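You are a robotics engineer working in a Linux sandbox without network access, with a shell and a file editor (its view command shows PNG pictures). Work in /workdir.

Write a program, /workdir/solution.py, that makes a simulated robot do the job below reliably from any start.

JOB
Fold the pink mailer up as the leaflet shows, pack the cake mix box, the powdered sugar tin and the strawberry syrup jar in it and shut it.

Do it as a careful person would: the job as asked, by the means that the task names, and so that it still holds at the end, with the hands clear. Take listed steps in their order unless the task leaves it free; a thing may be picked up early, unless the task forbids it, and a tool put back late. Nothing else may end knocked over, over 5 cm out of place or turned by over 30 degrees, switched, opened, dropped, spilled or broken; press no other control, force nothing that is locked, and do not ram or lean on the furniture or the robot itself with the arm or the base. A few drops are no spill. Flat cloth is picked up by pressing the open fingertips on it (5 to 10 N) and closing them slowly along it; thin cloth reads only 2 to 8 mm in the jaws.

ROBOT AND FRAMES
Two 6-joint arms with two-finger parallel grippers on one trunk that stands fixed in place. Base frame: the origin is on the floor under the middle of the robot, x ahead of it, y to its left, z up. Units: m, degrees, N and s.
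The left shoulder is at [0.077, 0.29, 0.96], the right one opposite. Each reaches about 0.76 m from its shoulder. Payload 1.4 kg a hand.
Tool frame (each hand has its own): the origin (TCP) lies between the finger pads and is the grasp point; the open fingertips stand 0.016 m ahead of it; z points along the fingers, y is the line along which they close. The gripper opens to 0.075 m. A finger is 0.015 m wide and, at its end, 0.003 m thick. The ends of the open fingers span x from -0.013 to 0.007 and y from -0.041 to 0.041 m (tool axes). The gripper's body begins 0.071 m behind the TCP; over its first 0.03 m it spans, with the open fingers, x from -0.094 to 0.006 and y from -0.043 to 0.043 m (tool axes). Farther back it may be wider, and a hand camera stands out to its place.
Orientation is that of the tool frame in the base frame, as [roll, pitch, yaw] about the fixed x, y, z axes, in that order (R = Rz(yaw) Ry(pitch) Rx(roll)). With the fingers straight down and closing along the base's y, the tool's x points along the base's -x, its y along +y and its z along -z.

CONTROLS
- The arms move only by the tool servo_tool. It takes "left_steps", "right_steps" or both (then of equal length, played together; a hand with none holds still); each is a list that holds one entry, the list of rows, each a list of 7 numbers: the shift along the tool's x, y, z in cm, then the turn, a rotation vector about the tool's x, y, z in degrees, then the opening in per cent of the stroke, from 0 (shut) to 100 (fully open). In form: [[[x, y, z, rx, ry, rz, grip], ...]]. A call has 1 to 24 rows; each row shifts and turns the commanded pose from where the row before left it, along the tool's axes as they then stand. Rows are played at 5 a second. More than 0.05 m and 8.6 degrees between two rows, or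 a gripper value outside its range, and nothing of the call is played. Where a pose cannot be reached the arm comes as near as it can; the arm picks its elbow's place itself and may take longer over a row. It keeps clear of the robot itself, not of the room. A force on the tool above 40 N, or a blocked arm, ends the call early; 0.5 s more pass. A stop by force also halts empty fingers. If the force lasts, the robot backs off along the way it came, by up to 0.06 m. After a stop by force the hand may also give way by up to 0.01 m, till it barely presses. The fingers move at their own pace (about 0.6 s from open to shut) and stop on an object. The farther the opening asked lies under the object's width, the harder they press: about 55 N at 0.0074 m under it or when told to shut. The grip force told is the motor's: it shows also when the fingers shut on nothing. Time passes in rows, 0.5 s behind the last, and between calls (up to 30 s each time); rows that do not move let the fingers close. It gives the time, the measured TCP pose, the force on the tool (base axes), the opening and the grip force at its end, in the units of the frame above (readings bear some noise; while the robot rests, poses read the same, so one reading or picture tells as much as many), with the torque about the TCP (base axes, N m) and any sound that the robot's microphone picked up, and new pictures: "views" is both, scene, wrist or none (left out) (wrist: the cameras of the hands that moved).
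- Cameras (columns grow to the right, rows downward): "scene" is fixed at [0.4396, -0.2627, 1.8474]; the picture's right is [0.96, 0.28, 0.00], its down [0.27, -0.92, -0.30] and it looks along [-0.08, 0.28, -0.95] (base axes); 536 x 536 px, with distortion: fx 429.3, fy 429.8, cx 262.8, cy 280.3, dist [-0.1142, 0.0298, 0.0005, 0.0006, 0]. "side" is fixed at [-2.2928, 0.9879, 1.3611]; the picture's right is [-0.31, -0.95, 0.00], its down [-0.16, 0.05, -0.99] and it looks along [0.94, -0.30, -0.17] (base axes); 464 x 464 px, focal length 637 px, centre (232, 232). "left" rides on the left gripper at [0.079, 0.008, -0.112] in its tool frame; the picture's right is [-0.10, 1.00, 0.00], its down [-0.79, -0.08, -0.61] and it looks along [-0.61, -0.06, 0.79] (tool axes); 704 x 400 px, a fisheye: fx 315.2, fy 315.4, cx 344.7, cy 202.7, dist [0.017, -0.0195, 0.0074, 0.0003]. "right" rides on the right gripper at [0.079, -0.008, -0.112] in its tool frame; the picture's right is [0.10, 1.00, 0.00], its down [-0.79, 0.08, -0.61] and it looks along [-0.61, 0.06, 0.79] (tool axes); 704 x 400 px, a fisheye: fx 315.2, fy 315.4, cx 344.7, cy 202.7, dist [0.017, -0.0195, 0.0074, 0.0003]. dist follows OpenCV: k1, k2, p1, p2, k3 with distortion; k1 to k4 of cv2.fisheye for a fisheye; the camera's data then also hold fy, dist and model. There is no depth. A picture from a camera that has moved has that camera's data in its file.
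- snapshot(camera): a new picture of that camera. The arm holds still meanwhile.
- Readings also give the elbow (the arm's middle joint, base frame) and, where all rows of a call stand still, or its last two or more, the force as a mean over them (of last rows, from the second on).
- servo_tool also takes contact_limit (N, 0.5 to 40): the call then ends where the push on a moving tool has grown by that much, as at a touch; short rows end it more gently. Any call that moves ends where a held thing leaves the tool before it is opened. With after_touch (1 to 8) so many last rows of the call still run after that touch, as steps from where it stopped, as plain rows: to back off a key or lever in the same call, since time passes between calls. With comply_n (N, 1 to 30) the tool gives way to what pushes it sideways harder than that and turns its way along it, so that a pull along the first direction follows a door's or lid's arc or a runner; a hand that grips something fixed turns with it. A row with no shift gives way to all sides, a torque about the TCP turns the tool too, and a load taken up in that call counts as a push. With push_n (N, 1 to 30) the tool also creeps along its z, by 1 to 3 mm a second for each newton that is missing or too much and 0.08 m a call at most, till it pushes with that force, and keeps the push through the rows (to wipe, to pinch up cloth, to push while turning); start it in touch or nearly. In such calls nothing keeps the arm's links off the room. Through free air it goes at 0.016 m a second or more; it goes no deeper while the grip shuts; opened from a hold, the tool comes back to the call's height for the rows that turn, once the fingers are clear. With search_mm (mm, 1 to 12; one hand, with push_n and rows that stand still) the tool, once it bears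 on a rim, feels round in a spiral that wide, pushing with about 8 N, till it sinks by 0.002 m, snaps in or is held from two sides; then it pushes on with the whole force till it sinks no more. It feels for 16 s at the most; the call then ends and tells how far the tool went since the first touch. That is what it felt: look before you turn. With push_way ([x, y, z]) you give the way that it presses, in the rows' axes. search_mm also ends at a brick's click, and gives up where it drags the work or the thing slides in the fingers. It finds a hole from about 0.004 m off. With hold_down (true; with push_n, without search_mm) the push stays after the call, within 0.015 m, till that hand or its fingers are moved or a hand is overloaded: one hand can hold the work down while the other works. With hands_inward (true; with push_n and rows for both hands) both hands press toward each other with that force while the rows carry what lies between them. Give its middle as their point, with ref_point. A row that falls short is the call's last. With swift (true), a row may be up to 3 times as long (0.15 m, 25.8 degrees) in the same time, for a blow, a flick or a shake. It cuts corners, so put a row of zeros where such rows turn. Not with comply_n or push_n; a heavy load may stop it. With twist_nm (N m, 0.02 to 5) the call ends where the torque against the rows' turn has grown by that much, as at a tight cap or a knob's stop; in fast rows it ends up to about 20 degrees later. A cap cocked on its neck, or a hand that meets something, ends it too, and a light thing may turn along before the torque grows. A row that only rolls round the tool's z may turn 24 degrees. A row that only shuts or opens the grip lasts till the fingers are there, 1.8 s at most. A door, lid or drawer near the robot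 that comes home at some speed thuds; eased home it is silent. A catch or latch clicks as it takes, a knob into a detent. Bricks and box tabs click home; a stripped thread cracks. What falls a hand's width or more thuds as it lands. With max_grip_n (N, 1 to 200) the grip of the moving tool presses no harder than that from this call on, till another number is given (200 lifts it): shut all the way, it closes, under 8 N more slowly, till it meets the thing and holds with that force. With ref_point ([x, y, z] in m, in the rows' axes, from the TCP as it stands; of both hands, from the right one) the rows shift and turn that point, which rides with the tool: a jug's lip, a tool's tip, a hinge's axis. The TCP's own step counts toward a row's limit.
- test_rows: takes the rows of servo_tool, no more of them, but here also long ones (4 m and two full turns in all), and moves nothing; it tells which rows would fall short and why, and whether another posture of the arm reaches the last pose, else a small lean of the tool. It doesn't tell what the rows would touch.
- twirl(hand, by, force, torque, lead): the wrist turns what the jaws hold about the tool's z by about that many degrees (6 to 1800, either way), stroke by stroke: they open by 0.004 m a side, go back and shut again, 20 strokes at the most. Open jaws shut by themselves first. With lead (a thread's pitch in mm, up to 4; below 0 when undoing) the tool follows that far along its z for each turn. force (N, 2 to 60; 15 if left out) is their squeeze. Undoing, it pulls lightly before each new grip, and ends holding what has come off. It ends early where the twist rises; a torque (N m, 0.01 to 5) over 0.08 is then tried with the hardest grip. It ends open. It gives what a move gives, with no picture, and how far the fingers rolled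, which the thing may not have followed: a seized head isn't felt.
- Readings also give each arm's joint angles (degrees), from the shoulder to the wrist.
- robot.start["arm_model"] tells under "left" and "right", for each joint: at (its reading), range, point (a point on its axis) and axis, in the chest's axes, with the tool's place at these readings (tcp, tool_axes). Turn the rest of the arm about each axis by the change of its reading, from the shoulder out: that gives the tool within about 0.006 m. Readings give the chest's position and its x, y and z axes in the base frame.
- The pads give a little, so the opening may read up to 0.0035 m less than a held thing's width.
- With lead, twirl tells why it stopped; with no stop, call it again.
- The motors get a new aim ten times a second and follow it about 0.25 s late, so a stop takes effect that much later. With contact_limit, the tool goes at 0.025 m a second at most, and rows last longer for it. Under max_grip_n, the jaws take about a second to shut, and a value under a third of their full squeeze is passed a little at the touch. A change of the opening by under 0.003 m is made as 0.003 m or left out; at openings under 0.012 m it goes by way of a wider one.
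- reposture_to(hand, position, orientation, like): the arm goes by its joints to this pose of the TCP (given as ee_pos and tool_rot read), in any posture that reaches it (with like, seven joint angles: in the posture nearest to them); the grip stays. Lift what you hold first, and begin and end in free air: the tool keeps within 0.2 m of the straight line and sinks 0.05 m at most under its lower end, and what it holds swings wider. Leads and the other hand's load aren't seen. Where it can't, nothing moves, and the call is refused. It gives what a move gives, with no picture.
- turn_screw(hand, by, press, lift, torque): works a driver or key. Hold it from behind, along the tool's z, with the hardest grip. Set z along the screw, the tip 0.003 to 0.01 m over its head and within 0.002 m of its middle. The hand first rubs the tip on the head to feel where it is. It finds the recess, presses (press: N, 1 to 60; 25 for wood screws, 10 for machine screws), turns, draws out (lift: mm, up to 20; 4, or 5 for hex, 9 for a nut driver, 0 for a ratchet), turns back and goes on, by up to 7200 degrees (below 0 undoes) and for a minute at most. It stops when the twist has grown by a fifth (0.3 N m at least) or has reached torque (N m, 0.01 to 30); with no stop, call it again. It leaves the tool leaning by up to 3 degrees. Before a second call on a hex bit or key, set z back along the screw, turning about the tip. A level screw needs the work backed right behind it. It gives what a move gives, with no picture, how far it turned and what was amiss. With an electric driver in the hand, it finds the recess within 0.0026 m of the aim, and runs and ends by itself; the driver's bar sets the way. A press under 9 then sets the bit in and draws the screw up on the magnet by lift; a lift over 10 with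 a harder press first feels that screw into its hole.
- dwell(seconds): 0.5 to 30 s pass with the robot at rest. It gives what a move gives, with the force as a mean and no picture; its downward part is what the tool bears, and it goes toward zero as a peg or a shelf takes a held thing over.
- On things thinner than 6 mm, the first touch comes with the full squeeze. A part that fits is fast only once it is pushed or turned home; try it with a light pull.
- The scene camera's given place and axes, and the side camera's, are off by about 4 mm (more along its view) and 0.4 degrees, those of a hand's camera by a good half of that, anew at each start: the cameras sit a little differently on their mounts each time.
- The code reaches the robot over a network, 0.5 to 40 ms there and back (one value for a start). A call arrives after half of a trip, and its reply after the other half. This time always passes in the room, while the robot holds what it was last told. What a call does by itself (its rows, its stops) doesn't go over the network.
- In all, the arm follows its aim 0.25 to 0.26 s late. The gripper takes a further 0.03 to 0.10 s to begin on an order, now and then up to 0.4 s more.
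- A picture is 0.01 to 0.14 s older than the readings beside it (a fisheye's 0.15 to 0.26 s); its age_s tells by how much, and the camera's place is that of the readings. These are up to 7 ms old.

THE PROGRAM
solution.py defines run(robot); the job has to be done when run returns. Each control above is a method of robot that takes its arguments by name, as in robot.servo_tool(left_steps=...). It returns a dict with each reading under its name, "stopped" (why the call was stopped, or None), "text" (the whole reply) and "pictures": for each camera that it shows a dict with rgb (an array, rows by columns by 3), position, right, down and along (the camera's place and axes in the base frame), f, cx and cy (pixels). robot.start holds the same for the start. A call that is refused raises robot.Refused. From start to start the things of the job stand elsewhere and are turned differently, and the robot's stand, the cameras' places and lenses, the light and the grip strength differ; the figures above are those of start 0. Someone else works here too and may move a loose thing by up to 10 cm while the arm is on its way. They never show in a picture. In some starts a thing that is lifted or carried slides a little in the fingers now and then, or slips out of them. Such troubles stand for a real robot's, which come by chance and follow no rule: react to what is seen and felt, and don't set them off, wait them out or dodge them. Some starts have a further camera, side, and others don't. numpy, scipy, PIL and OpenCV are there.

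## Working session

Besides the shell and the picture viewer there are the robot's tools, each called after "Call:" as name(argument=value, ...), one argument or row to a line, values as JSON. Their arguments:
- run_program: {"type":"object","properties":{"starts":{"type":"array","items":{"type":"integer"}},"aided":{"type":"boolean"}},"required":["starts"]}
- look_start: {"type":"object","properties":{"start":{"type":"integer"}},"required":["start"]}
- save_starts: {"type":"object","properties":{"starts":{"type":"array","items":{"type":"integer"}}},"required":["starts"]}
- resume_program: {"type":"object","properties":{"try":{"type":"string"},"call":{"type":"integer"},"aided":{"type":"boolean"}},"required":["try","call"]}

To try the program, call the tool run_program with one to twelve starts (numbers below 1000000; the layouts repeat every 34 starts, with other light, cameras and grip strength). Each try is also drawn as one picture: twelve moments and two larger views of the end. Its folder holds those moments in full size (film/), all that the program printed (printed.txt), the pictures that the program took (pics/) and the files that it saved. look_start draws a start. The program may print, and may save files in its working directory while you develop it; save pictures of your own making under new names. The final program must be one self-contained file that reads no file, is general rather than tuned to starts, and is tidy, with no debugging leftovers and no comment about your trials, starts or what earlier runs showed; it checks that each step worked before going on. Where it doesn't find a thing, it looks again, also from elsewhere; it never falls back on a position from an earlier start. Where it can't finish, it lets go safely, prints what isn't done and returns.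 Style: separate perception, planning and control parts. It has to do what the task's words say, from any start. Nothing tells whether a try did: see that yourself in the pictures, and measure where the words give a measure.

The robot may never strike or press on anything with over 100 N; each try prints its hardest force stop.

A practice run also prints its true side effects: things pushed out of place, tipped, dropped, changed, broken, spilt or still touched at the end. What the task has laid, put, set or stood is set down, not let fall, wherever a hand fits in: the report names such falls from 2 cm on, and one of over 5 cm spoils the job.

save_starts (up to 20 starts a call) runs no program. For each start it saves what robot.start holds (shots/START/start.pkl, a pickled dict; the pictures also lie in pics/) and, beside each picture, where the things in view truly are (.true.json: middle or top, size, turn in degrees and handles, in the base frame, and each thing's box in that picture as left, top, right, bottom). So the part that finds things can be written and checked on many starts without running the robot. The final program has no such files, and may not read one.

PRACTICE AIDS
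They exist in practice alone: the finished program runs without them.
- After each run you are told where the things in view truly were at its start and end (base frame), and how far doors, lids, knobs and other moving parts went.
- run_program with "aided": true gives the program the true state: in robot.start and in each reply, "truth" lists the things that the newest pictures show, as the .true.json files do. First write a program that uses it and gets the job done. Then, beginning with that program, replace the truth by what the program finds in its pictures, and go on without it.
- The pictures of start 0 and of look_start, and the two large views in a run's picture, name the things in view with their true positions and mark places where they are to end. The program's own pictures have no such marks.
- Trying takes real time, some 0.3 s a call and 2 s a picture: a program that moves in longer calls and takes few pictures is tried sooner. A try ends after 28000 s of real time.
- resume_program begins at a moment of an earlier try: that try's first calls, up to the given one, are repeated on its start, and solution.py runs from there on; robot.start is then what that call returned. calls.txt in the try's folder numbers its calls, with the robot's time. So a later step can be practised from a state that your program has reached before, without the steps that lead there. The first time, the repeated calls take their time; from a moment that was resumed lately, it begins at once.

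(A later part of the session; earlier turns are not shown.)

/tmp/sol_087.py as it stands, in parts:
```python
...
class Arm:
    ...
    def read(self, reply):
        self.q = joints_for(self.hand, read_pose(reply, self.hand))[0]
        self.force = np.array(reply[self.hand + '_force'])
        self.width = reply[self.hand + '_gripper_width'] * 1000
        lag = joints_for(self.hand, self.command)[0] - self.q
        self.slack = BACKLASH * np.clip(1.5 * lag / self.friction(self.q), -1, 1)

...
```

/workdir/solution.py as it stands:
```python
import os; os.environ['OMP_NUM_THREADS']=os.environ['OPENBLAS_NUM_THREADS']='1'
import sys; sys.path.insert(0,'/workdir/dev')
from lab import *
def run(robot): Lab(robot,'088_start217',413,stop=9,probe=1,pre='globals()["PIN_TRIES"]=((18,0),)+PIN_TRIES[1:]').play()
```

Call:
resume_program(
  try="088_start217",
  call=413,
  aided=true,
)

```text
start 217: the program ran to its end; ended at 482 s after 80 calls; force stops 0; side effects: none; picture: runs/091_start217/film.png
truly, at the start (base frame, m): pink mailer middle [0.332, 0.172, 0.741], turned -31.0 degrees; cake mix box middle [0.543, -0.098, 0.766], turned 128.0 degrees; pink mailer inside top [0.334, 0.175, 0.743], turned -31.0 degrees; powdered sugar tin middle [0.625, -0.059, 0.766], turned 113.0 degrees; strawberry syrup jar middle [0.676, 0.014, 0.773], turned 125.0 degrees; pink mailer back wall middle [0.386, 0.26, 0.741], turned to -0.0 degrees (shut 90.0, open 0.0); pink mailer front wall middle [0.279, 0.084, 0.741], turned to 0.0 degrees (shut 90.0, open 0.0); pink mailer right outer wall middle [0.456, 0.096, 0.741], turned to 0.0 degrees (shut 90.0, open 0.0); pink mailer right back ear middle [0.5, 0.188, 0.741], turned to 0.0 degrees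 (shut 90.0, open 0.0); pink mailer right front ear middle [0.395, 0.014, 0.741], turned to -0.0 degrees (shut 90.0, open 0.0); pink mailer right wall top middle [0.49, 0.075, 0.741], turned to 0.0 degrees (shut 90.0, open 0.0); pink mailer left outer wall middle [0.208, 0.247, 0.741], turned to 0.0 degrees (shut 90.0, open 0.0); pink mailer left back ear middle [0.27, 0.329, 0.741], turned to 0.0 degrees (shut 90.0, open 0.0); pink mailer left front ear middle [0.164, 0.155, 0.741], turned to -0.0 degrees (shut 90.0, open 0.0); pink mailer lid middle [0.439, 0.346, 0.741], turned to 0.0 degrees (shut 90.0, open 0.0); pink mailer right inner wall middle [0.524, 0.055, 0.741], turned to 0.0 degrees (shut 90.0, open 0.0)
truly, at the end (base frame, m): pink mailer middle [0.372, 0.18, 0.742], turned -80.0 degrees; cake mix box middle [0.543, -0.098, 0.766], turned 128.0 degrees; pink mailer inside top [0.375, 0.181, 0.743], turned -80.0 degrees; powdered sugar tin middle [0.625, -0.059, 0.766], turned 113.0 degrees; strawberry syrup jar middle [0.676, 0.014, 0.773], turned 125.0 degrees; pink mailer left inner wall middle [0.334, 0.399, 0.754], turned to 20.0 degrees (shut 90.0, open 0.0); pink mailer left front ear middle [0.315, 0.277, 0.779], turned to 89.9 degrees (shut 90.0, open 0.0); pink mailer left wall top middle [0.34, 0.363, 0.742], turned to 0.1 degrees (shut 90.0, open 0.0); pink mailer left outer wall middle [0.347, 0.323, 0.741], turned to -0.0 degrees (shut 90.0, open 0.0); pink mailer left back ear middle [0.429, 0.308, 0.785], turned to 68.4 degrees (shut 90.0, open 0.0); pink mailer front wall middle [0.303, 0.169, 0.778], turned to 85.3 degrees (shut 90.0, open 0.0); pink mailer left lid wing middle [0.527, 0.333, 0.823], turned to -1.3 degrees (shut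 90.0, open 0.0); pink mailer back wall middle [0.466, 0.196, 0.763], turned to 36.6 degrees (shut 90.0, open 0.0); pink mailer lid middle [0.547, 0.21, 0.823], turned to -0.7 degrees (shut 90.0, open 0.0); pink mailer right front ear middle [0.35, 0.071, 0.779], turned to 90.9 degrees (shut 90.0, open 0.0); pink mailer tuck flap middle [0.625, 0.224, 0.88], turned to 0.0 degrees (shut 90.0, open 0.0)
truly, parts that move: pink mailer back wall turns from 90 (shut) to 0 (open) degrees: -0 at the start, -0 to 90.9 on the way, 36.6 at the end; pink mailer front wall turns from 90 (shut) to 0 (open) degrees: 0 at the start, 0 to 85.3 on the way, 85.3 at the end; pink mailer right outer wall turns from 90 (shut) to 0 (open) degrees: 0 at the start, -0.2 to 0.1 on the way, 0.1 at the end; pink mailer right back ear turns from 90 (shut) to 0 (open) degrees: 0 at the start, 0 to 90.9 on the way, 90.8 at the end; pink mailer right front ear turns from 90 (shut) to 0 (open) degrees: -0 at the start, -0 to 91.3 on the way, 90.9 at the end; pink mailer right wall top turns from 90 (shut) to 0 (open) degrees: 0 at the start, 0 to 0.1 on the way, 0.1 at the end; pink mailer left outer wall turns from 90 (shut) to 0 (open) degrees: 0 at the start, 0 to 8.3 on the way, -0 at the end; pink mailer left back ear turns from 90 (shut) to 0 (open) degrees: 0 at the start, 0 to 89.7 on the way, 68.4 at the end
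```

```bash
cd /workdir; cat runs/091_start217/log.txt | cut -c1-150
```

```text
resume 425.9 /st_425.9.pkl step 8
== 8 raise_back[] t=426 call 413 cpu 0
 -413  crankL 0.06 (-106,102,44) cam-90 lean(0,24)
   071  d(-1,-7,-1) | M(328,174,-82) fr=85 r.frea=91 r.baea=91 r.in=19 l.frea=90 l.baea=88 l.in=20
     gripped  L e(1,1,0) F(1,3,0) w2.2 g57 | l.baea=90
     cranked  L e(-5,1,1) F(1,-1,5) w2.2 g57 | M(370,186,-85) ba=67 l.baea=70
     eased  L e(-1,0,1) F(0,0,7) w2.4 g19 | 
     pin  L e(-1,3,3) F(-2,4,7) w2.7 g21 | 
     pin  L e(1,7,7) F(-2,1,9) w3.5 g19 | 
     eased  L e(1,-1,1) F(-1,-3,10) w2.7 g6 | 
     pin  L e(1,-22,-14) F(-1,3,7) w3.0 g8 | M(361,182,-83) ba=80 l.ou=3
     pin  L e(1,-28,-17) F(0,3,5) w3.0 g6 | M(355,180,-84) ba=87
!? 452.4 l (row 1: the arm would meet the robot's body; short by 0.017 m and 4.0 degrees; no cle
!? 452.4 l (row 1: the arm would meet the robot's body; short by 0.012 m and 4.0 degrees; no cle
!? 452.4 l (row 1: the arm would meet the robot's body; short by 0.007 m and 3.0 degrees; no cle
!? 452.4 l (row 2: the arm would meet the robot's body; short by 0.008 m and 1.0 degrees; no cle
     pin  L e(0,-45,-24) F(-1,-1,10) w3.0 g7 | ba=91 l.ou=4
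     pin  L e(0,-25,-20) F(0,3,8) w2.7 g7 | l.wi=-2
     stop  L e(0,-25,-20) F(-1,1,7) w2.7 g7 | 
     held  L e(-1,-24,-20) F(0,0,6) w2.2 g57 | 
 -466   072  c(-27,16,-1) d(-2,14,0) ba-5 r.baea-7 r.ou+5 r.wi-4 | ba=83
 -471   073  073r:103/135 c(5,9,2) d(0,24,2) ba-10 r.baea-9 r.ou+5 r.in+5 r.wi-8 l.ou-4 | ba=89 l.baea=67 l.ou=8
 -476   074  074r:111/147 ba-9 r.baea-10 r.ou+6 r.in+5 r.wi-13 l.ou-3 | 
Stopped: the back wall does not stand. Not done: raising the back wall, rolling a side in, packing the goods, folding a wing, shutting the lid, puttin
REALIGN left False (15,4)
END t=482 M(372,180,-80.1) ba=37 fr=85 r.baea=91 r.frea=91 l.baea=68 l.frea=90 r.in=19 l.in=20
```

```bash
cd /workdir && ls && wc -l src/*.py && grep -n "PIN_TRIES" -n src/*.py
```

```text
dev
pics
runs
shots
solution.py
src
start0
tools
v
   115 src/a_geometry.py
   127 src/b_robot.py
   130 src/c_mailer.py
   485 src/d_perception.py
   100 src/e_eyes.py
   277 src/f0_planning.py
   600 src/f1_steps.py
   178 src/g_stands.py
   299 src/i_control.py
   532 src/j_moves.py
   271 src/k_job.py
  3114 total
src/j_moves.py:5:PIN_TRIES = ((9, 0), (8, 1.5), (7, 2.5), (9, 3.5), (6, 3.5))     # the squeeze, and the force that is added, in N
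src/j_moves.py:316:        for squeeze, more in PIN_TRIES:
```

```bash
cd /workdir && cat src/j_moves.py
```

```text
# ---------------------------------------------------------------------------------------------
# Control: the moves
# ---------------------------------------------------------------------------------------------

PIN_TRIES = ((9, 0), (8, 1.5), (7, 2.5), (9, 3.5), (6, 3.5))     # the squeeze, and the force that is added, in N


class Hands:
    """Makes the planned moves, each after a look from right above its place."""

    def __init__(self, rig):
        self.rig, self.arms, self.move = rig, rig.arms, rig.move
        self.planner = Planner(rig.arms)
        self.eyes = Eyes(rig, self.planner)

    @property
    def mailer(self):
        return self.planner.mailer

    def go(self, goals, **options):
        """Takes the hands to their goals through free air. If a route is barred or there is none,
        another one is sought, for which an idle hand may be parked."""
        idle = {hand: PARKED[hand] for hand in HANDS if hand != self.planner.keeper and not self.arms[hand].busy()}
        for attempt in range(5):
            route = self.planner.route({**idle, **goals} if attempt % 2 else goals, attempt)
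            try:
                if route:
                    self.move(route, step=40, hold=2, **options)
                    break
            except Barred:
                pass
        else:
            raise Barred('no free route for the arms')
        for hand in route:
            self.rig.realign(hand)

    def reach(self, paths):
        """Goes to the first waypoints, with an idle hand out of the way of them all."""
        goals = {hand: ways[0] for hand, ways in paths.items()}
        for hand, ways in paths.items():
            other = self.arms[OTHER[hand]]
            if other.hand not in (*paths, self.planner.keeper) and arms_gap(self.planner.rate(hand, ways)[1], [Stance(other, other.goal)]) < 3:
                goals[other.hand] = PARKED[other.hand]
        self.go(goals)

    def watch(self, target, **wish):
        """Pictures of the place at `target`, taken with the hands that are free."""
        paths = viewing_plan(self.planner, target, **wish).ways(self.mailer)
        return self.look(paths) if paths else []

    def glance(self, target, swing, pitch, far):
        """A picture of the place at `target`, taken with the hand that is best placed."""
        paths = self.planner.best([o for hand in HANDS for o in viewing_options(hand, target, swing, pitch, 0, far)]).ways(self.mailer)
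        return self.look(paths) if paths else []

    def look(self, paths):
        """Pictures from the paths' first waypoints, or from as near to them as the hands get."""
        try:
            self.reach(paths)
        except Barred:
            self.move({hand: [self.arms[hand].goal] for hand in paths}, hold=2)
        return [self.eyes.view(hand) for hand in paths]

    def survey(self, *loose):
        """Looks at the mailer, from other sides if need be. The `loose` creases may stand at any angle."""
        for swing, pitch, far, reach in ((0, 8, 340, 130), (25, 20, 400, 130), (-25, 0, 400, 180), (0, 15, 470, 260)):
            views = self.watch(apply(self.mailer.pose, (0, 15, 25)), swing=swing, pitch=pitch, far=far)
            if views and self.eyes.follow(views, loose, reach):
                return views
        raise Trouble('the mailer is not to be seen')

    def approach(self, planning, *args):
        """Plans a move, goes to where it begins and looks from there. Gives each hand's waypoints as they then are due."""
        for attempt in range(4):
            plan = planning(self.planner, *args)
            if not plan.options:
                raise Trouble('the hands do not reach there')
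            planned = plan.ways(self.mailer)
            self.note('%s%s %.2f' % (planning.__name__[:-5], ''.join(h[0].upper() for h in planned), plan.value), *[w[1] for w in planned.values()])  # dev
            self.reach(planned)
            seen = self.eyes.follow([self.eyes.view(hand) for hand in planned], reach=90)
            due = plan.ways(self.mailer)
            if not seen and attempt == 0:
                self.survey()
            elif all(max(np.divide(apart(a.pose, b.pose), (15, 8))) < 1 for hand in due for a, b in zip(planned[hand], due[hand])):
                return due
        raise Trouble('the mailer does not stay in its place')

    def let_go(self, hand):
        """Takes the force off, opens the jaws a little and draws them back till they are clear."""
        arm = self.arms[hand]
        if self.planner.keeper == hand:
            self.planner.keeper = None
        self.rig.relax(hand)
        self.rig.grip(hand, min(OPEN, max(arm.width + 12, 28)))
        here = arm.goal
        ends = [here.moved(here.pose, z=-back).moved(np.eye(4), z=up) for back, up in ((40, 0), (60, 0), (80, 0), (25, 45), (60, 30), (0, 70))]
        end = max(ends, key=lambda w: self.planner.rate(hand, [replace(w, room=20)])[0])
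        self.move({hand: [here.moved(here.pose, z=-20), end]}, step=20)

    def withdraw(self, hands=None):
        """Frees the hands that are near things; without `hands`, all but one that keeps hold of the mailer."""
        for hand in hands or [h for h in HANDS if h != self.planner.keeper]:
            arm = self.arms[hand]
            if arm.holding or Stance(arm, Way(arm.pose(), arm.width)).clearance(self.mailer, self.planner.blocks, (), 20) < 1:
                try:
                    self.let_go(hand)
                except Stopped:
                    pass
        self.eyes.pushed(8, 3, 2)

    def slide(self, paths, press, pull):
        """Presses shut fingertips on a flat thing and takes it along. The arms are soft, so they have to
        `pull` as hard as friction asks; a single hand pulls on, a little harder each time, till it is there."""
        level = np.eye(4)
        self.move({hand: [ways[1].moved(level, z=8)] for hand, ways in paths.items()})
        self.rig.settle(list(paths), 4, 2)
        self.move({hand: [ways[1].moved(level), ways[1].pressing(level, (0, 0, -press))] for hand, ways in paths.items()}, step=10)
        pulled = {}
        for hand, ways in paths.items():
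            along = apply(ways[-2].pose, tip()) - apply(ways[1].pose, tip())
            pulled[hand] = [w.pressing(level, pull * along / max(np.linalg.norm(along), 15) - (0, 0, press)) for w in ways[2:-1]]
        self.move(pulled, step=10, hold=1)
        for hand in paths if len(paths) == 1 else ():
            self.catch_up(hand, 0.7 * press)
        self.note('slid', level, *paths, truth=1)  # dev
        ends = {hand: ways[-2].moved(level, *-self.arms[hand].miss()[:2]) for hand, ways in paths.items()}
        self.move({hand: [w.pressing(level, (0, 0, -press)), w, w.moved(level, z=45)] for hand, w in ends.items()}, step=15)

    def catch_up(self, hand, most):
        """Adds to a hand's sideways force, up to `most` N, till it has reached its goal."""
        arm = self.arms[hand]
        for _ in range(8):
            lag = arm.miss() * (1, 1, 0)
            force = arm.goal.force + lag / max(np.linalg.norm(lag) / 2.5, 13)
            if np.linalg.norm(lag) < 9 or np.linalg.norm(force[:2]) > most or abs(arm.miss()[2]) > 15:
                return
            self.move({hand: [replace(arm.goal, force=force)]}, hold=1)

    def drag(self, target):
        """Slides the mailer with both hands. It slips a little under them, so they aim beyond the target."""
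        self.slide(self.approach(drag_plan, blend(self.mailer.pose, target, 1.12)), DRAG_PRESS, 0.5 * DRAG_PRESS)
        self.eyes.pushed(10, 4, 0.5, target)

    def hover(self, plan, block):
        """Goes to where a one-handed move on a thing begins, and looks whether it still stands there,
        which shut jaws may hide. Gives the hand and its waypoints."""
        if not plan.options:
            raise Trouble(f'the hands do not reach the {block.name}')
        (hand, planned), = plan.ways(self.mailer).items()
        self.note('%s %s %.2f' % (plan.options[0].make.__name__[:-5] + hand[0].upper(), block.name, plan.value), planned[1], planned[-1])  # dev
        self.reach({hand: planned})
        if self.eyes.find(block, [self.eyes.view(hand)], 20, 8, 7 * (block.name != 'board')) <= SURE and planned[0].width:
            raise Trouble(f'the {block.name} is no longer in its place')
        return hand, plan.ways(self.mailer)[hand]

    def shove(self, by):
        """Shifts the board, with all that stands on it."""
        hand, ways = self.hover(shove_plan(self.planner, by), self.planner.block('board'))
        self.slide({hand: ways}, BOARD_PRESS, 0.17 * BOARD_PRESS)
        for block in riders(self.planner):
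            block.pose = shift(*by) @ block.pose

    def nudge(self, good, plan):
        """Turns the cake box with a push."""
        hand, (over, start, end) = self.hover(plan, good)
        self.move({hand: [start.moved(good.pose, z=20)]}, hold=1)
        self.rig.settle([hand], 3)
        self.move({hand: [start, end]}, step=8, hold=1)
        self.move({hand: [blend_ways(end, start, 0.3).moved(good.pose), over]}, step=20)

    def carry(self, target):
        """Slides the mailer by a wall."""
        hand = self.planner.keeper
        if not hand:
            (hand, ways), = self.approach(carry_plan, target).items()
            self.move({hand: [ways[1]]}, hold=1)
            self.rig.settle([hand], 2)
            if self.rig.grip(hand, 0) < 1.2:
                raise Trouble('the jaws missed the wall')
        arm, M = self.arms[hand], self.mailer.pose
        grasp = inverse(M) @ arm.pose()
        self.move({hand: [Way(blend(M, target, t) @ shift(z=2) @ grasp) for t in np.linspace(0, 1, 5)] + [Way(target @ grasp)]}, step=12, hold=1)
        self.eyes.pushed(5, 3, 0.5, arm.pose() @ inverse(grasp))
        if not self.planner.keeper:
            self.let_go(hand)

    def pinch_lift(self, name):
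        """Takes a flat panel from crease to edge and tips it up, so that its edge stays off the table.
        The hand bears toward the crease, so that the outer tip slides and the inner one does not."""
        (hand, ways), = self.approach(pinch_lift_plan, name).items()
        press, bias, squeeze = {'back ear': (16, 4, 10), 'inner': (20, 5, 12), 'front': (24, 6, 13)}[kind(name)]
        arm, down, E, top = self.arms[hand], ways[1], self.mailer.crease(name), ways[-1].angles[name]
        inner, length = np.sign(down.at[1]), PANELS[name].length
        for again in (True, False):
            self.move({hand: [down.moved(E, z=9)]})
            self.rig.settle([hand])
            self.move({hand: [down, down.pressing(E, (0, 0, -0.6 * press), tip(8 * inner)),
                              down.pressing(E, (0, bias, -press), tip(inner * down.width / 3))]}, step=6)
            held = self.rig.grip(hand, 0, squeeze)
            self.note('shut', E, hand)  # dev
            if not again or not length - 22 < held < length - 9:
                break
            self.rig.grip(hand, held + 4)
            self.move({hand: [arm.goal.moved(E, z=9)]})
            down = down.moved(E, y=length - 4 - held)
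        pivot = E @ shift(*apply(inverse(E) @ arm.pose(), tip(inner * held / 2))[:2], CARD)

        def rolled(angle, force):
            pose = pivot @ frame(rx(-angle)) @ inverse(pivot) @ down.pose
            return Way(pose).pressing(E, (0, bias * (force / press) ** 3, -force), tip(inner * (held / 2 + 8)))

        reached = 0
        for angles in ((5, 16), (27,), ((top + 27) / 2, top)):
            if arm.width > length - 14:
                self.move({hand: [rolled(a, np.interp(a, [20, 60], [press, 0.6 * press])) for a in angles]}, step=14, hold=2 * (top in angles))
                reached = angles[-1]
        self.note('top %d' % reached, E, hand)  # dev
        self.move({hand: [rolled(0.45 * reached, 0.5 * press), rolled(0.4 * reached, 0)]}, step=20)
        width = min(OPEN, max(held + 8, 20))
        self.rig.grip(hand, width)
        self.move({hand: [replace(rolled(0.3 * reached, 0), width=width).moved(E, z=60)]}, step=20)
        self.eyes.expect({name: max(0.45 * (reached - 12), 0)}, 8)

    def scoop(self, name, crush=0):
        """Folds a lifted panel well past upright while the other hand holds the blank down."""
        (hand, ways), (other, holding) = self.approach(scoop_plan, name).items()
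        E, hold, press, last = self.mailer.crease(name), holding[2], -holding[1].force[2], ways[-1].angles[name]
        self.move({hand: [ways[1].moved(E, z=8)], other: [hold.moved(E, z=9)]})
        self.rig.settle([hand], 2)
        self.rig.settle([other], 4, 2)
        self.note('above', E, hand, other)  # dev
        self.move({hand: [ways[1]], other: [hold, holding[1]]}, step=8)
        self.move({hand: [ways[1].moved(E, y=7), ways[2]]}, step=8)
        self.move({hand: ways[3:], other: [replace(hold, force=np.r_[-0.6 * w.force[:2], -press]) for w in ways[3:]]}, step=12, hold=4)
        self.note('fold', E, hand, other, truth=1)  # dev
        back = [replace(w.moved(E), width=48) for w in ways[:1:-1] if w.angles[name] > 86]
        back = {hand: back + [back[-1].moved(E, y=-6, z=55)]}
        if np.linalg.norm(self.arms[hand].miss()) > 28:
            raise Trouble('a hand is caught on something')
        if crush:
            self.move({hand: [ways[-1].pressing(E, (0, 1.5, -9))]})
            self.move({other: [hold, holding[0]]}, step=20)
            self.overfold(hand, crush)
            self.move(back, step=20)
        else:
            self.move({**back, other: [hold.pressing(E, (0, 0, -8))]}, step=25)
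            self.move({other: [hold, holding[0]]}, step=20)
        self.eyes.expect({name: 87 if crush else 0.59 * (last - 12)}, 6)

    def overfold(self, hand, force):
        """The other hand joins the one that has folded the front wall, and each presses it down with this force."""
        E, pressed, other = self.mailer.crease('front'), self.arms[hand].goal, OTHER[hand]
        self.eyes.expect({'front': 138}, 6)
        plan = overfold_plan(self.planner.supposing(keeper=hand), -np.sign(apply(inverse(E), pressed.pose[:3, 3])[0]))
        if not plan.options:
            raise Trouble('the second hand does not reach the front wall')
        over, touch, down = plan.ways(self.mailer)[other]
        self.go({other: over})
        self.move({other: [touch.moved(E, z=8)]})
        self.rig.settle([other], 2)
        for part in (0.5, 1):
            push = part * force * np.array([0, 0.2, -1])
            self.move({other: [blend_ways(touch, down, part * force / 28).pressing(E, push)],
                       hand: [pressed.moved(E, y=0.2 * part * force, z=-0.4 * part * force).pressing(E, push)]}, step=8, hold=int(4 * part))
        self.note('crush %d' % force, E, hand, other, truth=1)  # dev
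        self.move({other: [touch, over.moved(E, y=-6, z=15)], hand: [pressed]}, step=20)
        self.go({other: PARKED[other]})
        self.eyes.expect({('front ear', side): -20 for side in SIDES}, 10)

    def front_ear(self, side):
        """Sweeps a front ear round while the other hand holds the front wall."""
        (hand, ways), (other, holding) = self.approach(front_ear_plan, side).items()
        M, name = self.mailer.pose, ('front ear', side)
        self.move({hand: [ways[1]], other: [holding[1]]})
        self.rig.settle([other], 2)
        if self.rig.grip(other, 0, 30) < 1.2:
            raise Trouble('the jaws missed the front wall')
        self.move({other: [replace(holding[1], width=0).pressing(M, (0, 0, -6))]})
        self.move({hand: ways[2:-1]}, step=15, hold=4)
        self.note('sweep', M, hand, other, truth=1)  # dev
        self.move({hand: [w.moved(M) for w in ways[-3:-7:-1]] + [ways[-6].moved(M, z=55)]}, step=25)
        self.move({other: [replace(holding[1], width=0)]})
        self.rig.grip(other, 50)
        self.move({other: [holding[0]]}, step=20)
        self.eyes.expect({name: 0.59 * (ways[-2].angles[name] - 12)}, 6)

    def crank(self):
        """Raises the back wall by its ear, and keeps hold of it."""
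        (hand, ways), = self.approach(crank_plan, crank_advance(self.planner)).items()
        M, arm = self.mailer.pose, self.arms[hand]
        self.move({hand: [ways[1]]})
        self.rig.settle([hand], 2)
        if self.rig.grip(hand, 0, hold=1) < 1.2:
            raise Trouble('the jaws missed the back ear')
        self.note('gripped', M, hand)  # dev
        rise, press = ([replace(w, width=0) for w in part] for part in (ways[2:-5], ways[-5:]))
        self.move({hand: rise}, step=14)
        self.note('cranked', M, hand, truth=1)  # dev
        self.eyes.pushed(15, 5, 3, rise[-1].carry @ M)
        self.eyes.expect({'back': 25}, 12)
        drift = shift(*(apply(arm.pose(), tip()) - apply(arm.goal.pose, tip()))[:2])
        press = [replace(w, pose=drift @ w.pose) for w in press]
        last = self.pin(hand, press)
        self.note('stop', M, hand, truth=1)  # dev
        self.rig.grip(hand, 0, hold=2)
        self.note('held', M, hand, truth=1)  # dev
        self.planner.keeper = hand
        self.eyes.pushed(10, 4, 1, drift @ last.carry @ M)
        self.eyes.expect(last.angles, 5)

    def pin(self, hand, ways):
        """Takes a back ear down the waypoints while it pivots in a light grip; gives the one that is reached.
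        An ear that lags cocks the jaws. The hand then goes back a little, and comes again with more force."""
        arm, M, k = self.arms[hand], self.mailer.pose, 0
        for squeeze, more in PIN_TRIES:
            self.move({hand: [ways[k].pressing(M, (0, -1, -6))]})
            self.rig.grip(hand, 0, squeeze, hold=2)
            self.note('eased', M, hand, truth=1)  # dev
            for k in range(k + 1, len(ways)):
                self.move({hand: [replace(ways[k], force=ways[k].force - M[:3, :3] @ (0, more, more))]}, step=5, hold=2)
                self.note('pin', M, hand, truth=1)  # dev
                if arm.miss()[2] < -5:
                    break
            else:
                self.move({hand: ways[-1:]}, hold=3)
                return ways[-1]
            k = max(k - 2, 0)
        self.move({hand: [ways[k].pressing(M, (0, -1, -6))]}, step=5)
        return ways[k]

    def tilt_back(self, angle):
        """Turns the hand that holds a back ear till the back wall stands at this angle."""
        hand, M = self.planner.keeper, self.mailer.pose
        pose = M @ about(rx(angle - self.mailer.angle('back')), (0, 66.5, CARD / 2)) @ inverse(M) @ self.arms[hand].pose()
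        self.move({hand: [Way(pose).pressing(M, (0, 0, -8), apply(inverse(pose) @ M, (apply(inverse(M), pose[:3, 3])[0], 25, 0)))]}, step=6)
        self.eyes.pushed(3, 1)
        self.eyes.expect({'back': angle}, 4)

    def back_ear(self, side, last):
        """Bends a back ear that stands out too far inward again."""
        (hand, ways), = self.approach(back_ear_plan, side, last).items()
        M = self.mailer.pose
        self.move({hand: ways[1:]}, step=12, hold=2)
        self.note('bent', M, hand, truth=1)  # dev
        self.move({hand: [w.moved(M) for w in ways[:2:-1]] + [ways[3].moved(M, y=-30, z=50)]}, step=20)
        self.eyes.expect({('back ear', side): 86}, 6)

    def roll(self, side):
        """Rolls a side over its ears while the other hand holds the mailer down."""
        (hand, ways), = self.approach(roll_plan, side).items()
        M, holder = self.mailer.pose, self.planner.keeper
        self.move({hand: [ways[1]]})
        self.rig.settle([hand], 2)
        hold = self.arms[holder].goal
        hold = replace(hold, at=apply(inverse(hold.pose) @ M, (-side * 85, 20, 0)))

        def holding(w):
            return {holder: [replace(hold, force=np.r_[-0.5 * w.force[:2], -14])]}

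        self.move({hand: ways[2:5], **holding(ways[4])}, step=8, max_grip_n=200)
        self.eyes.expect({('outer', side): 60, ('inner', side): 60}, 25)
        self.rig.steer(hand, ways[5:-2], holding, step=8)
        lowered = ways[-3].moved(M, z=ways[-2].pose[2, 3] - ways[-3].pose[2, 3])
        self.move({hand: [lowered, ways[-2]], holder: [hold.pressing(M, (0, 0, -8))]}, step=4, hold=3)
        self.note('closed', M, hand, holder, truth=1)  # dev
        self.seat(hand, side)

    def reseat(self, side):
        """Goes astride a side that is rolled but not locked, and seats it."""
        (hand, ways), = self.approach(seat_plan, side).items()
        self.move({hand: [ways[1]]}, step=10, hold=1, contact_limit=12)
        self.seat(hand, side)

    def seat(self, hand, side):
        """Feels where a rolled side stands, pushes its tabs out over their slots, and presses on its rim till both click."""
        arm, clicks = self.arms[hand], self.rig.clicks
        if abs(arm.miss()[2]) > 12 or not 6 < self.rig.grip(hand, 0, 35) < 16:
            raise Trouble('the side is not between the jaws')
        off = apply(inverse(self.mailer.pose) @ arm.pose(), tip())[0] - side * 104.5
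        self.eyes.pushed(5, 2, 1, self.mailer.pose @ shift(off))
        self.eyes.expect({('outer', side): 90, ('rim', side): 70, ('inner', side): 108}, 4)
        self.rig.grip(hand, 15)
        for cant, force in ((9, 27), (11.5, 29), (13.5, 30), (7, 32), (15.5, 31), (4, 33)):
            rest, *ways = [astride(self.mailer, side, height, 15, n, part * cant)
                           for height, n, part in ((17, 0, 0), (15, 5, 0.7), (14, 10, 1), (14, 20, 1), (15, force, 0.8))]
            self.move({hand: [rest]}, step=5)
            try:
                self.move({hand: ways}, step=5, hold=1)
            except Barred:
                pass
            self.note('pressed', self.mailer.pose, hand, truth=2)  # dev
            self.move({hand: [ways[0], rest]})
            if self.rig.clicks - clicks >= 2:
                break
        self.move({hand: [astride(self.mailer, side, 25, 30)]})

    def take_over(self, side):
        """A hand takes hold of a rolled side, and the other one lets go."""
        hand, holder = HANDS[side > 0], self.planner.keeper
        if apart(self.arms[hand].pose(), astride(self.mailer, side, 25, 13).pose)[0] > 15:
            self.move({hand: self.approach(seat_plan, side)[hand][1:]}, step=10)
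        self.move({hand: [astride(self.mailer, side, 25, 13)]})
        if self.rig.grip(hand, 0) < 5:
            raise Trouble('the jaws missed the side')
        if holder:
            self.let_go(holder)
        self.planner.keeper = hand

    def grasp(self, hand, good, take):
        """Lowers open jaws round a good, once they stand well over it, and shuts them. Gives the width that they reach."""
        level = np.eye(4)
        for height, within in ((32, 2.5), (12, 3), (0, 2)):
            self.move({hand: [take.moved(level, z=height)]}, step=8, hold=1)
            if self.arms[hand].miss()[2] < -11 and height < 30:
                raise Trouble(f'a finger came down on the {good.name}')
            self.rig.settle([hand], within)
        held = self.rig.grip(hand, 0, 14)
        self.note('taken', good.pose, hand)  # dev
        if abs(held - good.size[0]) > 8:
            raise Trouble(f'the jaws missed the {good.name}')
        return held

    def transfer(self, good, plan):
        """Carries a good as planned."""
        hand, (_, take, *planned) = self.hover(plan, good)
        arm, level, held = self.arms[hand], np.eye(4), self.grasp(hand, good, take)
        slip, grasp = inverse(take.pose) @ arm.pose(), inverse(take.pose) @ good.pose

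        def due():
            return [replace(w, pose=w.pose @ slip, width=held) for w in plan.ways(self.mailer)[hand][2:]]

        self.planner.blocks.remove(good)
        try:
            arm.weight = WEIGHT[good.name]
            self.move({hand: [replace(take.moved(level, z=45), width=held)]}, carrying=True)
            arm.load = apply(inverse(take.pose), good.corners())
            self.go({hand: due()[0]}, carrying=True)
            if plan.options[0].make is pack_ways:
                self.eyes.follow([self.eyes.view(hand)], reach=90)
            above, lower, put = due()
            self.move({hand: [above, lower]}, hold=1, carrying=True)
            self.rig.settle([hand], 2)
            self.move({hand: [put.moved(level, z=5)]}, step=8, hold=1, carrying=True)
            self.rig.settle([hand], 2)
            self.move({hand: [put.moved(level, z=-1)]}, step=3, hold=1, carrying=True)
            self.note('put', self.mailer.pose, hand)  # dev
        finally:
            good.pose = self.resting(arm.pose() @ inverse(slip) @ grasp)
            self.planner.blocks.append(good)
        self.rig.grip(hand, planned[-1].width)
        self.move({hand: [replace(w, width=arm.goal.width) for w in (lower, above)]})

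    def adjust(self, good):
        """Takes a good that stands in the box, and slides it to its place."""
        (hand, (_, lower, take, end, *away)), = self.approach(adjust_plan, good).items()
        self.move({hand: [lower]})
        held, start = self.grasp(hand, good, take), self.arms[hand].pose()
        self.move({hand: [replace(w, width=held).moved(np.eye(4), z=2) for w in (take, end)]}, step=5, hold=1)
        self.rig.settle([hand], 2)
        self.move({hand: [replace(end, width=held)]}, hold=1)
        good.pose = self.resting(self.arms[hand].pose() @ inverse(start) @ good.pose)
        self.rig.grip(hand, end.width)
        self.move({hand: away})

    def resting(self, pose):
        """The pose of a good once it stands on what is under it."""
        board, place = self.planner.block('board'), pose[:3, 3]
        height = (board.size[2] if outside(apply(inverse(board.pose), place), board.edges) < 0 else
                  CARD if outside(apply(inverse(self.mailer.pose), place), EDGES[0]) < 0 else 0)
        return poses_of([place_of(pose)], TABLE + height)[0]

    def wing(self, side):
        """Folds a wing flat onto the lid, so that it springs back no farther than upright."""
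        (hand, ways), (other, holding) = self.approach(wing_plan, side).items()
        M = self.mailer.pose
        self.move({hand: [ways[1]], other: [holding[1]]}, hold=1)
        self.rig.settle([other], 2)
        self.rig.grip(other, 0, 30)
        hold = self.arms[other].goal
        self.move({hand: ways[2:-1], other: [replace(hold, force=np.r_[-0.5 * w.force[:2], -10]) for w in ways[2:-1]]}, step=12, hold=3)
        self.note('sweep', M, hand, other, truth=1)  # dev
        self.move({hand: [w.moved(M) for w in ways[-3:-6:-1]] + ways[-1:]}, step=20)
        self.move({other: [hold]})
        self.rig.grip(other, holding[0].width)
        self.move({other: [holding[0]]}, step=20)
        self.eyes.expect({('wing', side): 90}, 6)
        self.eyes.expect({'lid': self.mailer.angle('lid')}, 4)

    def twist(self, plan):
        """Turns the flap level, and hands it over to the hand that will shut the lid. Gives that hand and its waypoints."""
        (other, turning), = self.approach(lambda _: Plan(plan.value, plan.options[:1])).items()
        hand, ways, M = OTHER[other], plan.options[1].ways(self.mailer), self.mailer.pose
        self.move({other: [turning[1]]}, hold=1)
        self.rig.settle([other], 2)
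        if self.rig.grip(other, 0) < 1.2:
            raise Trouble('the jaws missed the flap')
        self.note('gripped', M, other, truth=1)  # dev
        self.move({other: turning[2:-2]}, step=15, hold=2)
        self.note('twist', M, other, truth=1)  # dev
        self.eyes.expect(turning[-3].angles, 5)
        self.go({hand: ways[0]})
        self.note('come', M, hand, other, truth=1)  # dev
        self.move({hand: [ways[1]]}, hold=1, max_grip_n=200)
        self.rig.settle([hand], 2)
        self.note('over', M, hand, other, truth=1)  # dev
        self.move({hand: [ways[2]], other: [turning[-3].moved(M)]}, step=6, hold=1)
        self.note('both', M, hand, other, truth=1)  # dev
        self.rig.grip(other, turning[-2].width)
        self.note('open', M, hand, other, truth=1)  # dev
        self.move({other: turning[-1:]}, step=20)
        self.note('alone', M, hand, other, truth=1)  # dev
        self.go({other: PARKED[other]})
        self.note('parked', M, hand, truth=1)  # dev
        return hand, ways

    def shut(self):
        """Bends the flap, swings the lid down and tucks the flap in behind the front wall."""
        plan = lid_plan(self.planner)
        if len(plan.options) == 2:
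            hand, ways = self.twist(plan)
        else:
            (hand, ways), = self.approach(lambda _: plan).items()
            self.move({hand: ways[1:3]}, step=8, hold=1, max_grip_n=200)
        M = self.mailer.pose
        for part in [ways[3:5], ways[5:7], ways[7:9]] + [[w] for w in ways[9:-2] + [ways[-3].pressing(M, (0, 0, -15))]]:
            self.move({hand: part}, step=8, hold=1)
            self.note('tuck', M, hand, truth=1)  # dev
            if self.arms[hand].miss()[2] < -18:
                raise Trouble('the lid does not go down')
        self.move({hand: [ways[-3].moved(M), *ways[-2:]]})
        self.eyes.expect({'lid': 90, 'flap': 90}, 3)
```

```bash
cd /workdir && cp solution.py /tmp/stub_last.py && cp /tmp/sol_087.py solution.py && python3 -c "import ast;ast.parse(open('solution.py').read());print('ok')" && wc -l solution.py; ls runs | tail -5; ls runs/091*; grep -rIl -i "you have until\|time limit\|deadline" runs/09* runs/088* 2>/dev/null | head
```

```text
ok
2984 solution.py
088_start228
088_start229
089_start192
090_start217
091_start217
calls.txt
film
film.png
log.txt
pics
printed.txt
solution.py
st_425.9.pkl
st_458.4.pkl
st_462.1.pkl
st_466.3.pkl
v_071l.pkl
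v_072r.pkl
v_073r.pkl
v_074r.pkl
```

Call:
look_start(
  start=0,
)

```text
t: 0.0
left_ee_pos: [0.306, 0.1262, 0.951]
left_tool_rot: [-179.3, -0.3, 179.4]
left_force: [0.5, 0.1, -0.1]
left_ft_torque: [0.01, 0.01, -0.01]
left_gripper_width: 0.0751
left_grip_force: 0.1
left_joint angles: [30.6, 14.7, 0.0, 94.5, 70.7, 89.2, 30.0]
left_elbow: [0.135, 0.2559, 1.2149]
right_ee_pos: [0.2694, -0.4524, 0.986]
right_tool_rot: [179.7, -0.7, 179.2]
right_force: [0.8, -0.7, -0.1]
right_ft_torque: [-0.04, 0.01, 0.0]
right_gripper_width: 0.0751
right_grip_force: 0.1
right_joint angles: [-31.1, 5.9, 0.0, 97.1, 77.8, 90.1, -30.3]
right_elbow: [0.0999, -0.324, 1.2228]
chest position: [-0.0001, 0.0, 0.9599]
chest axes: [[1.0, 0.0, 0.0], [0.0, 1.0, 0.0], [0.0, 0.0, 1.0]]
pictures: runs/092_start0/pics/000_scene.png, runs/092_start0/pics/000_right.png, runs/092_start0/pics/000_left.png, runs/092_start0/pics/000_side.png
```

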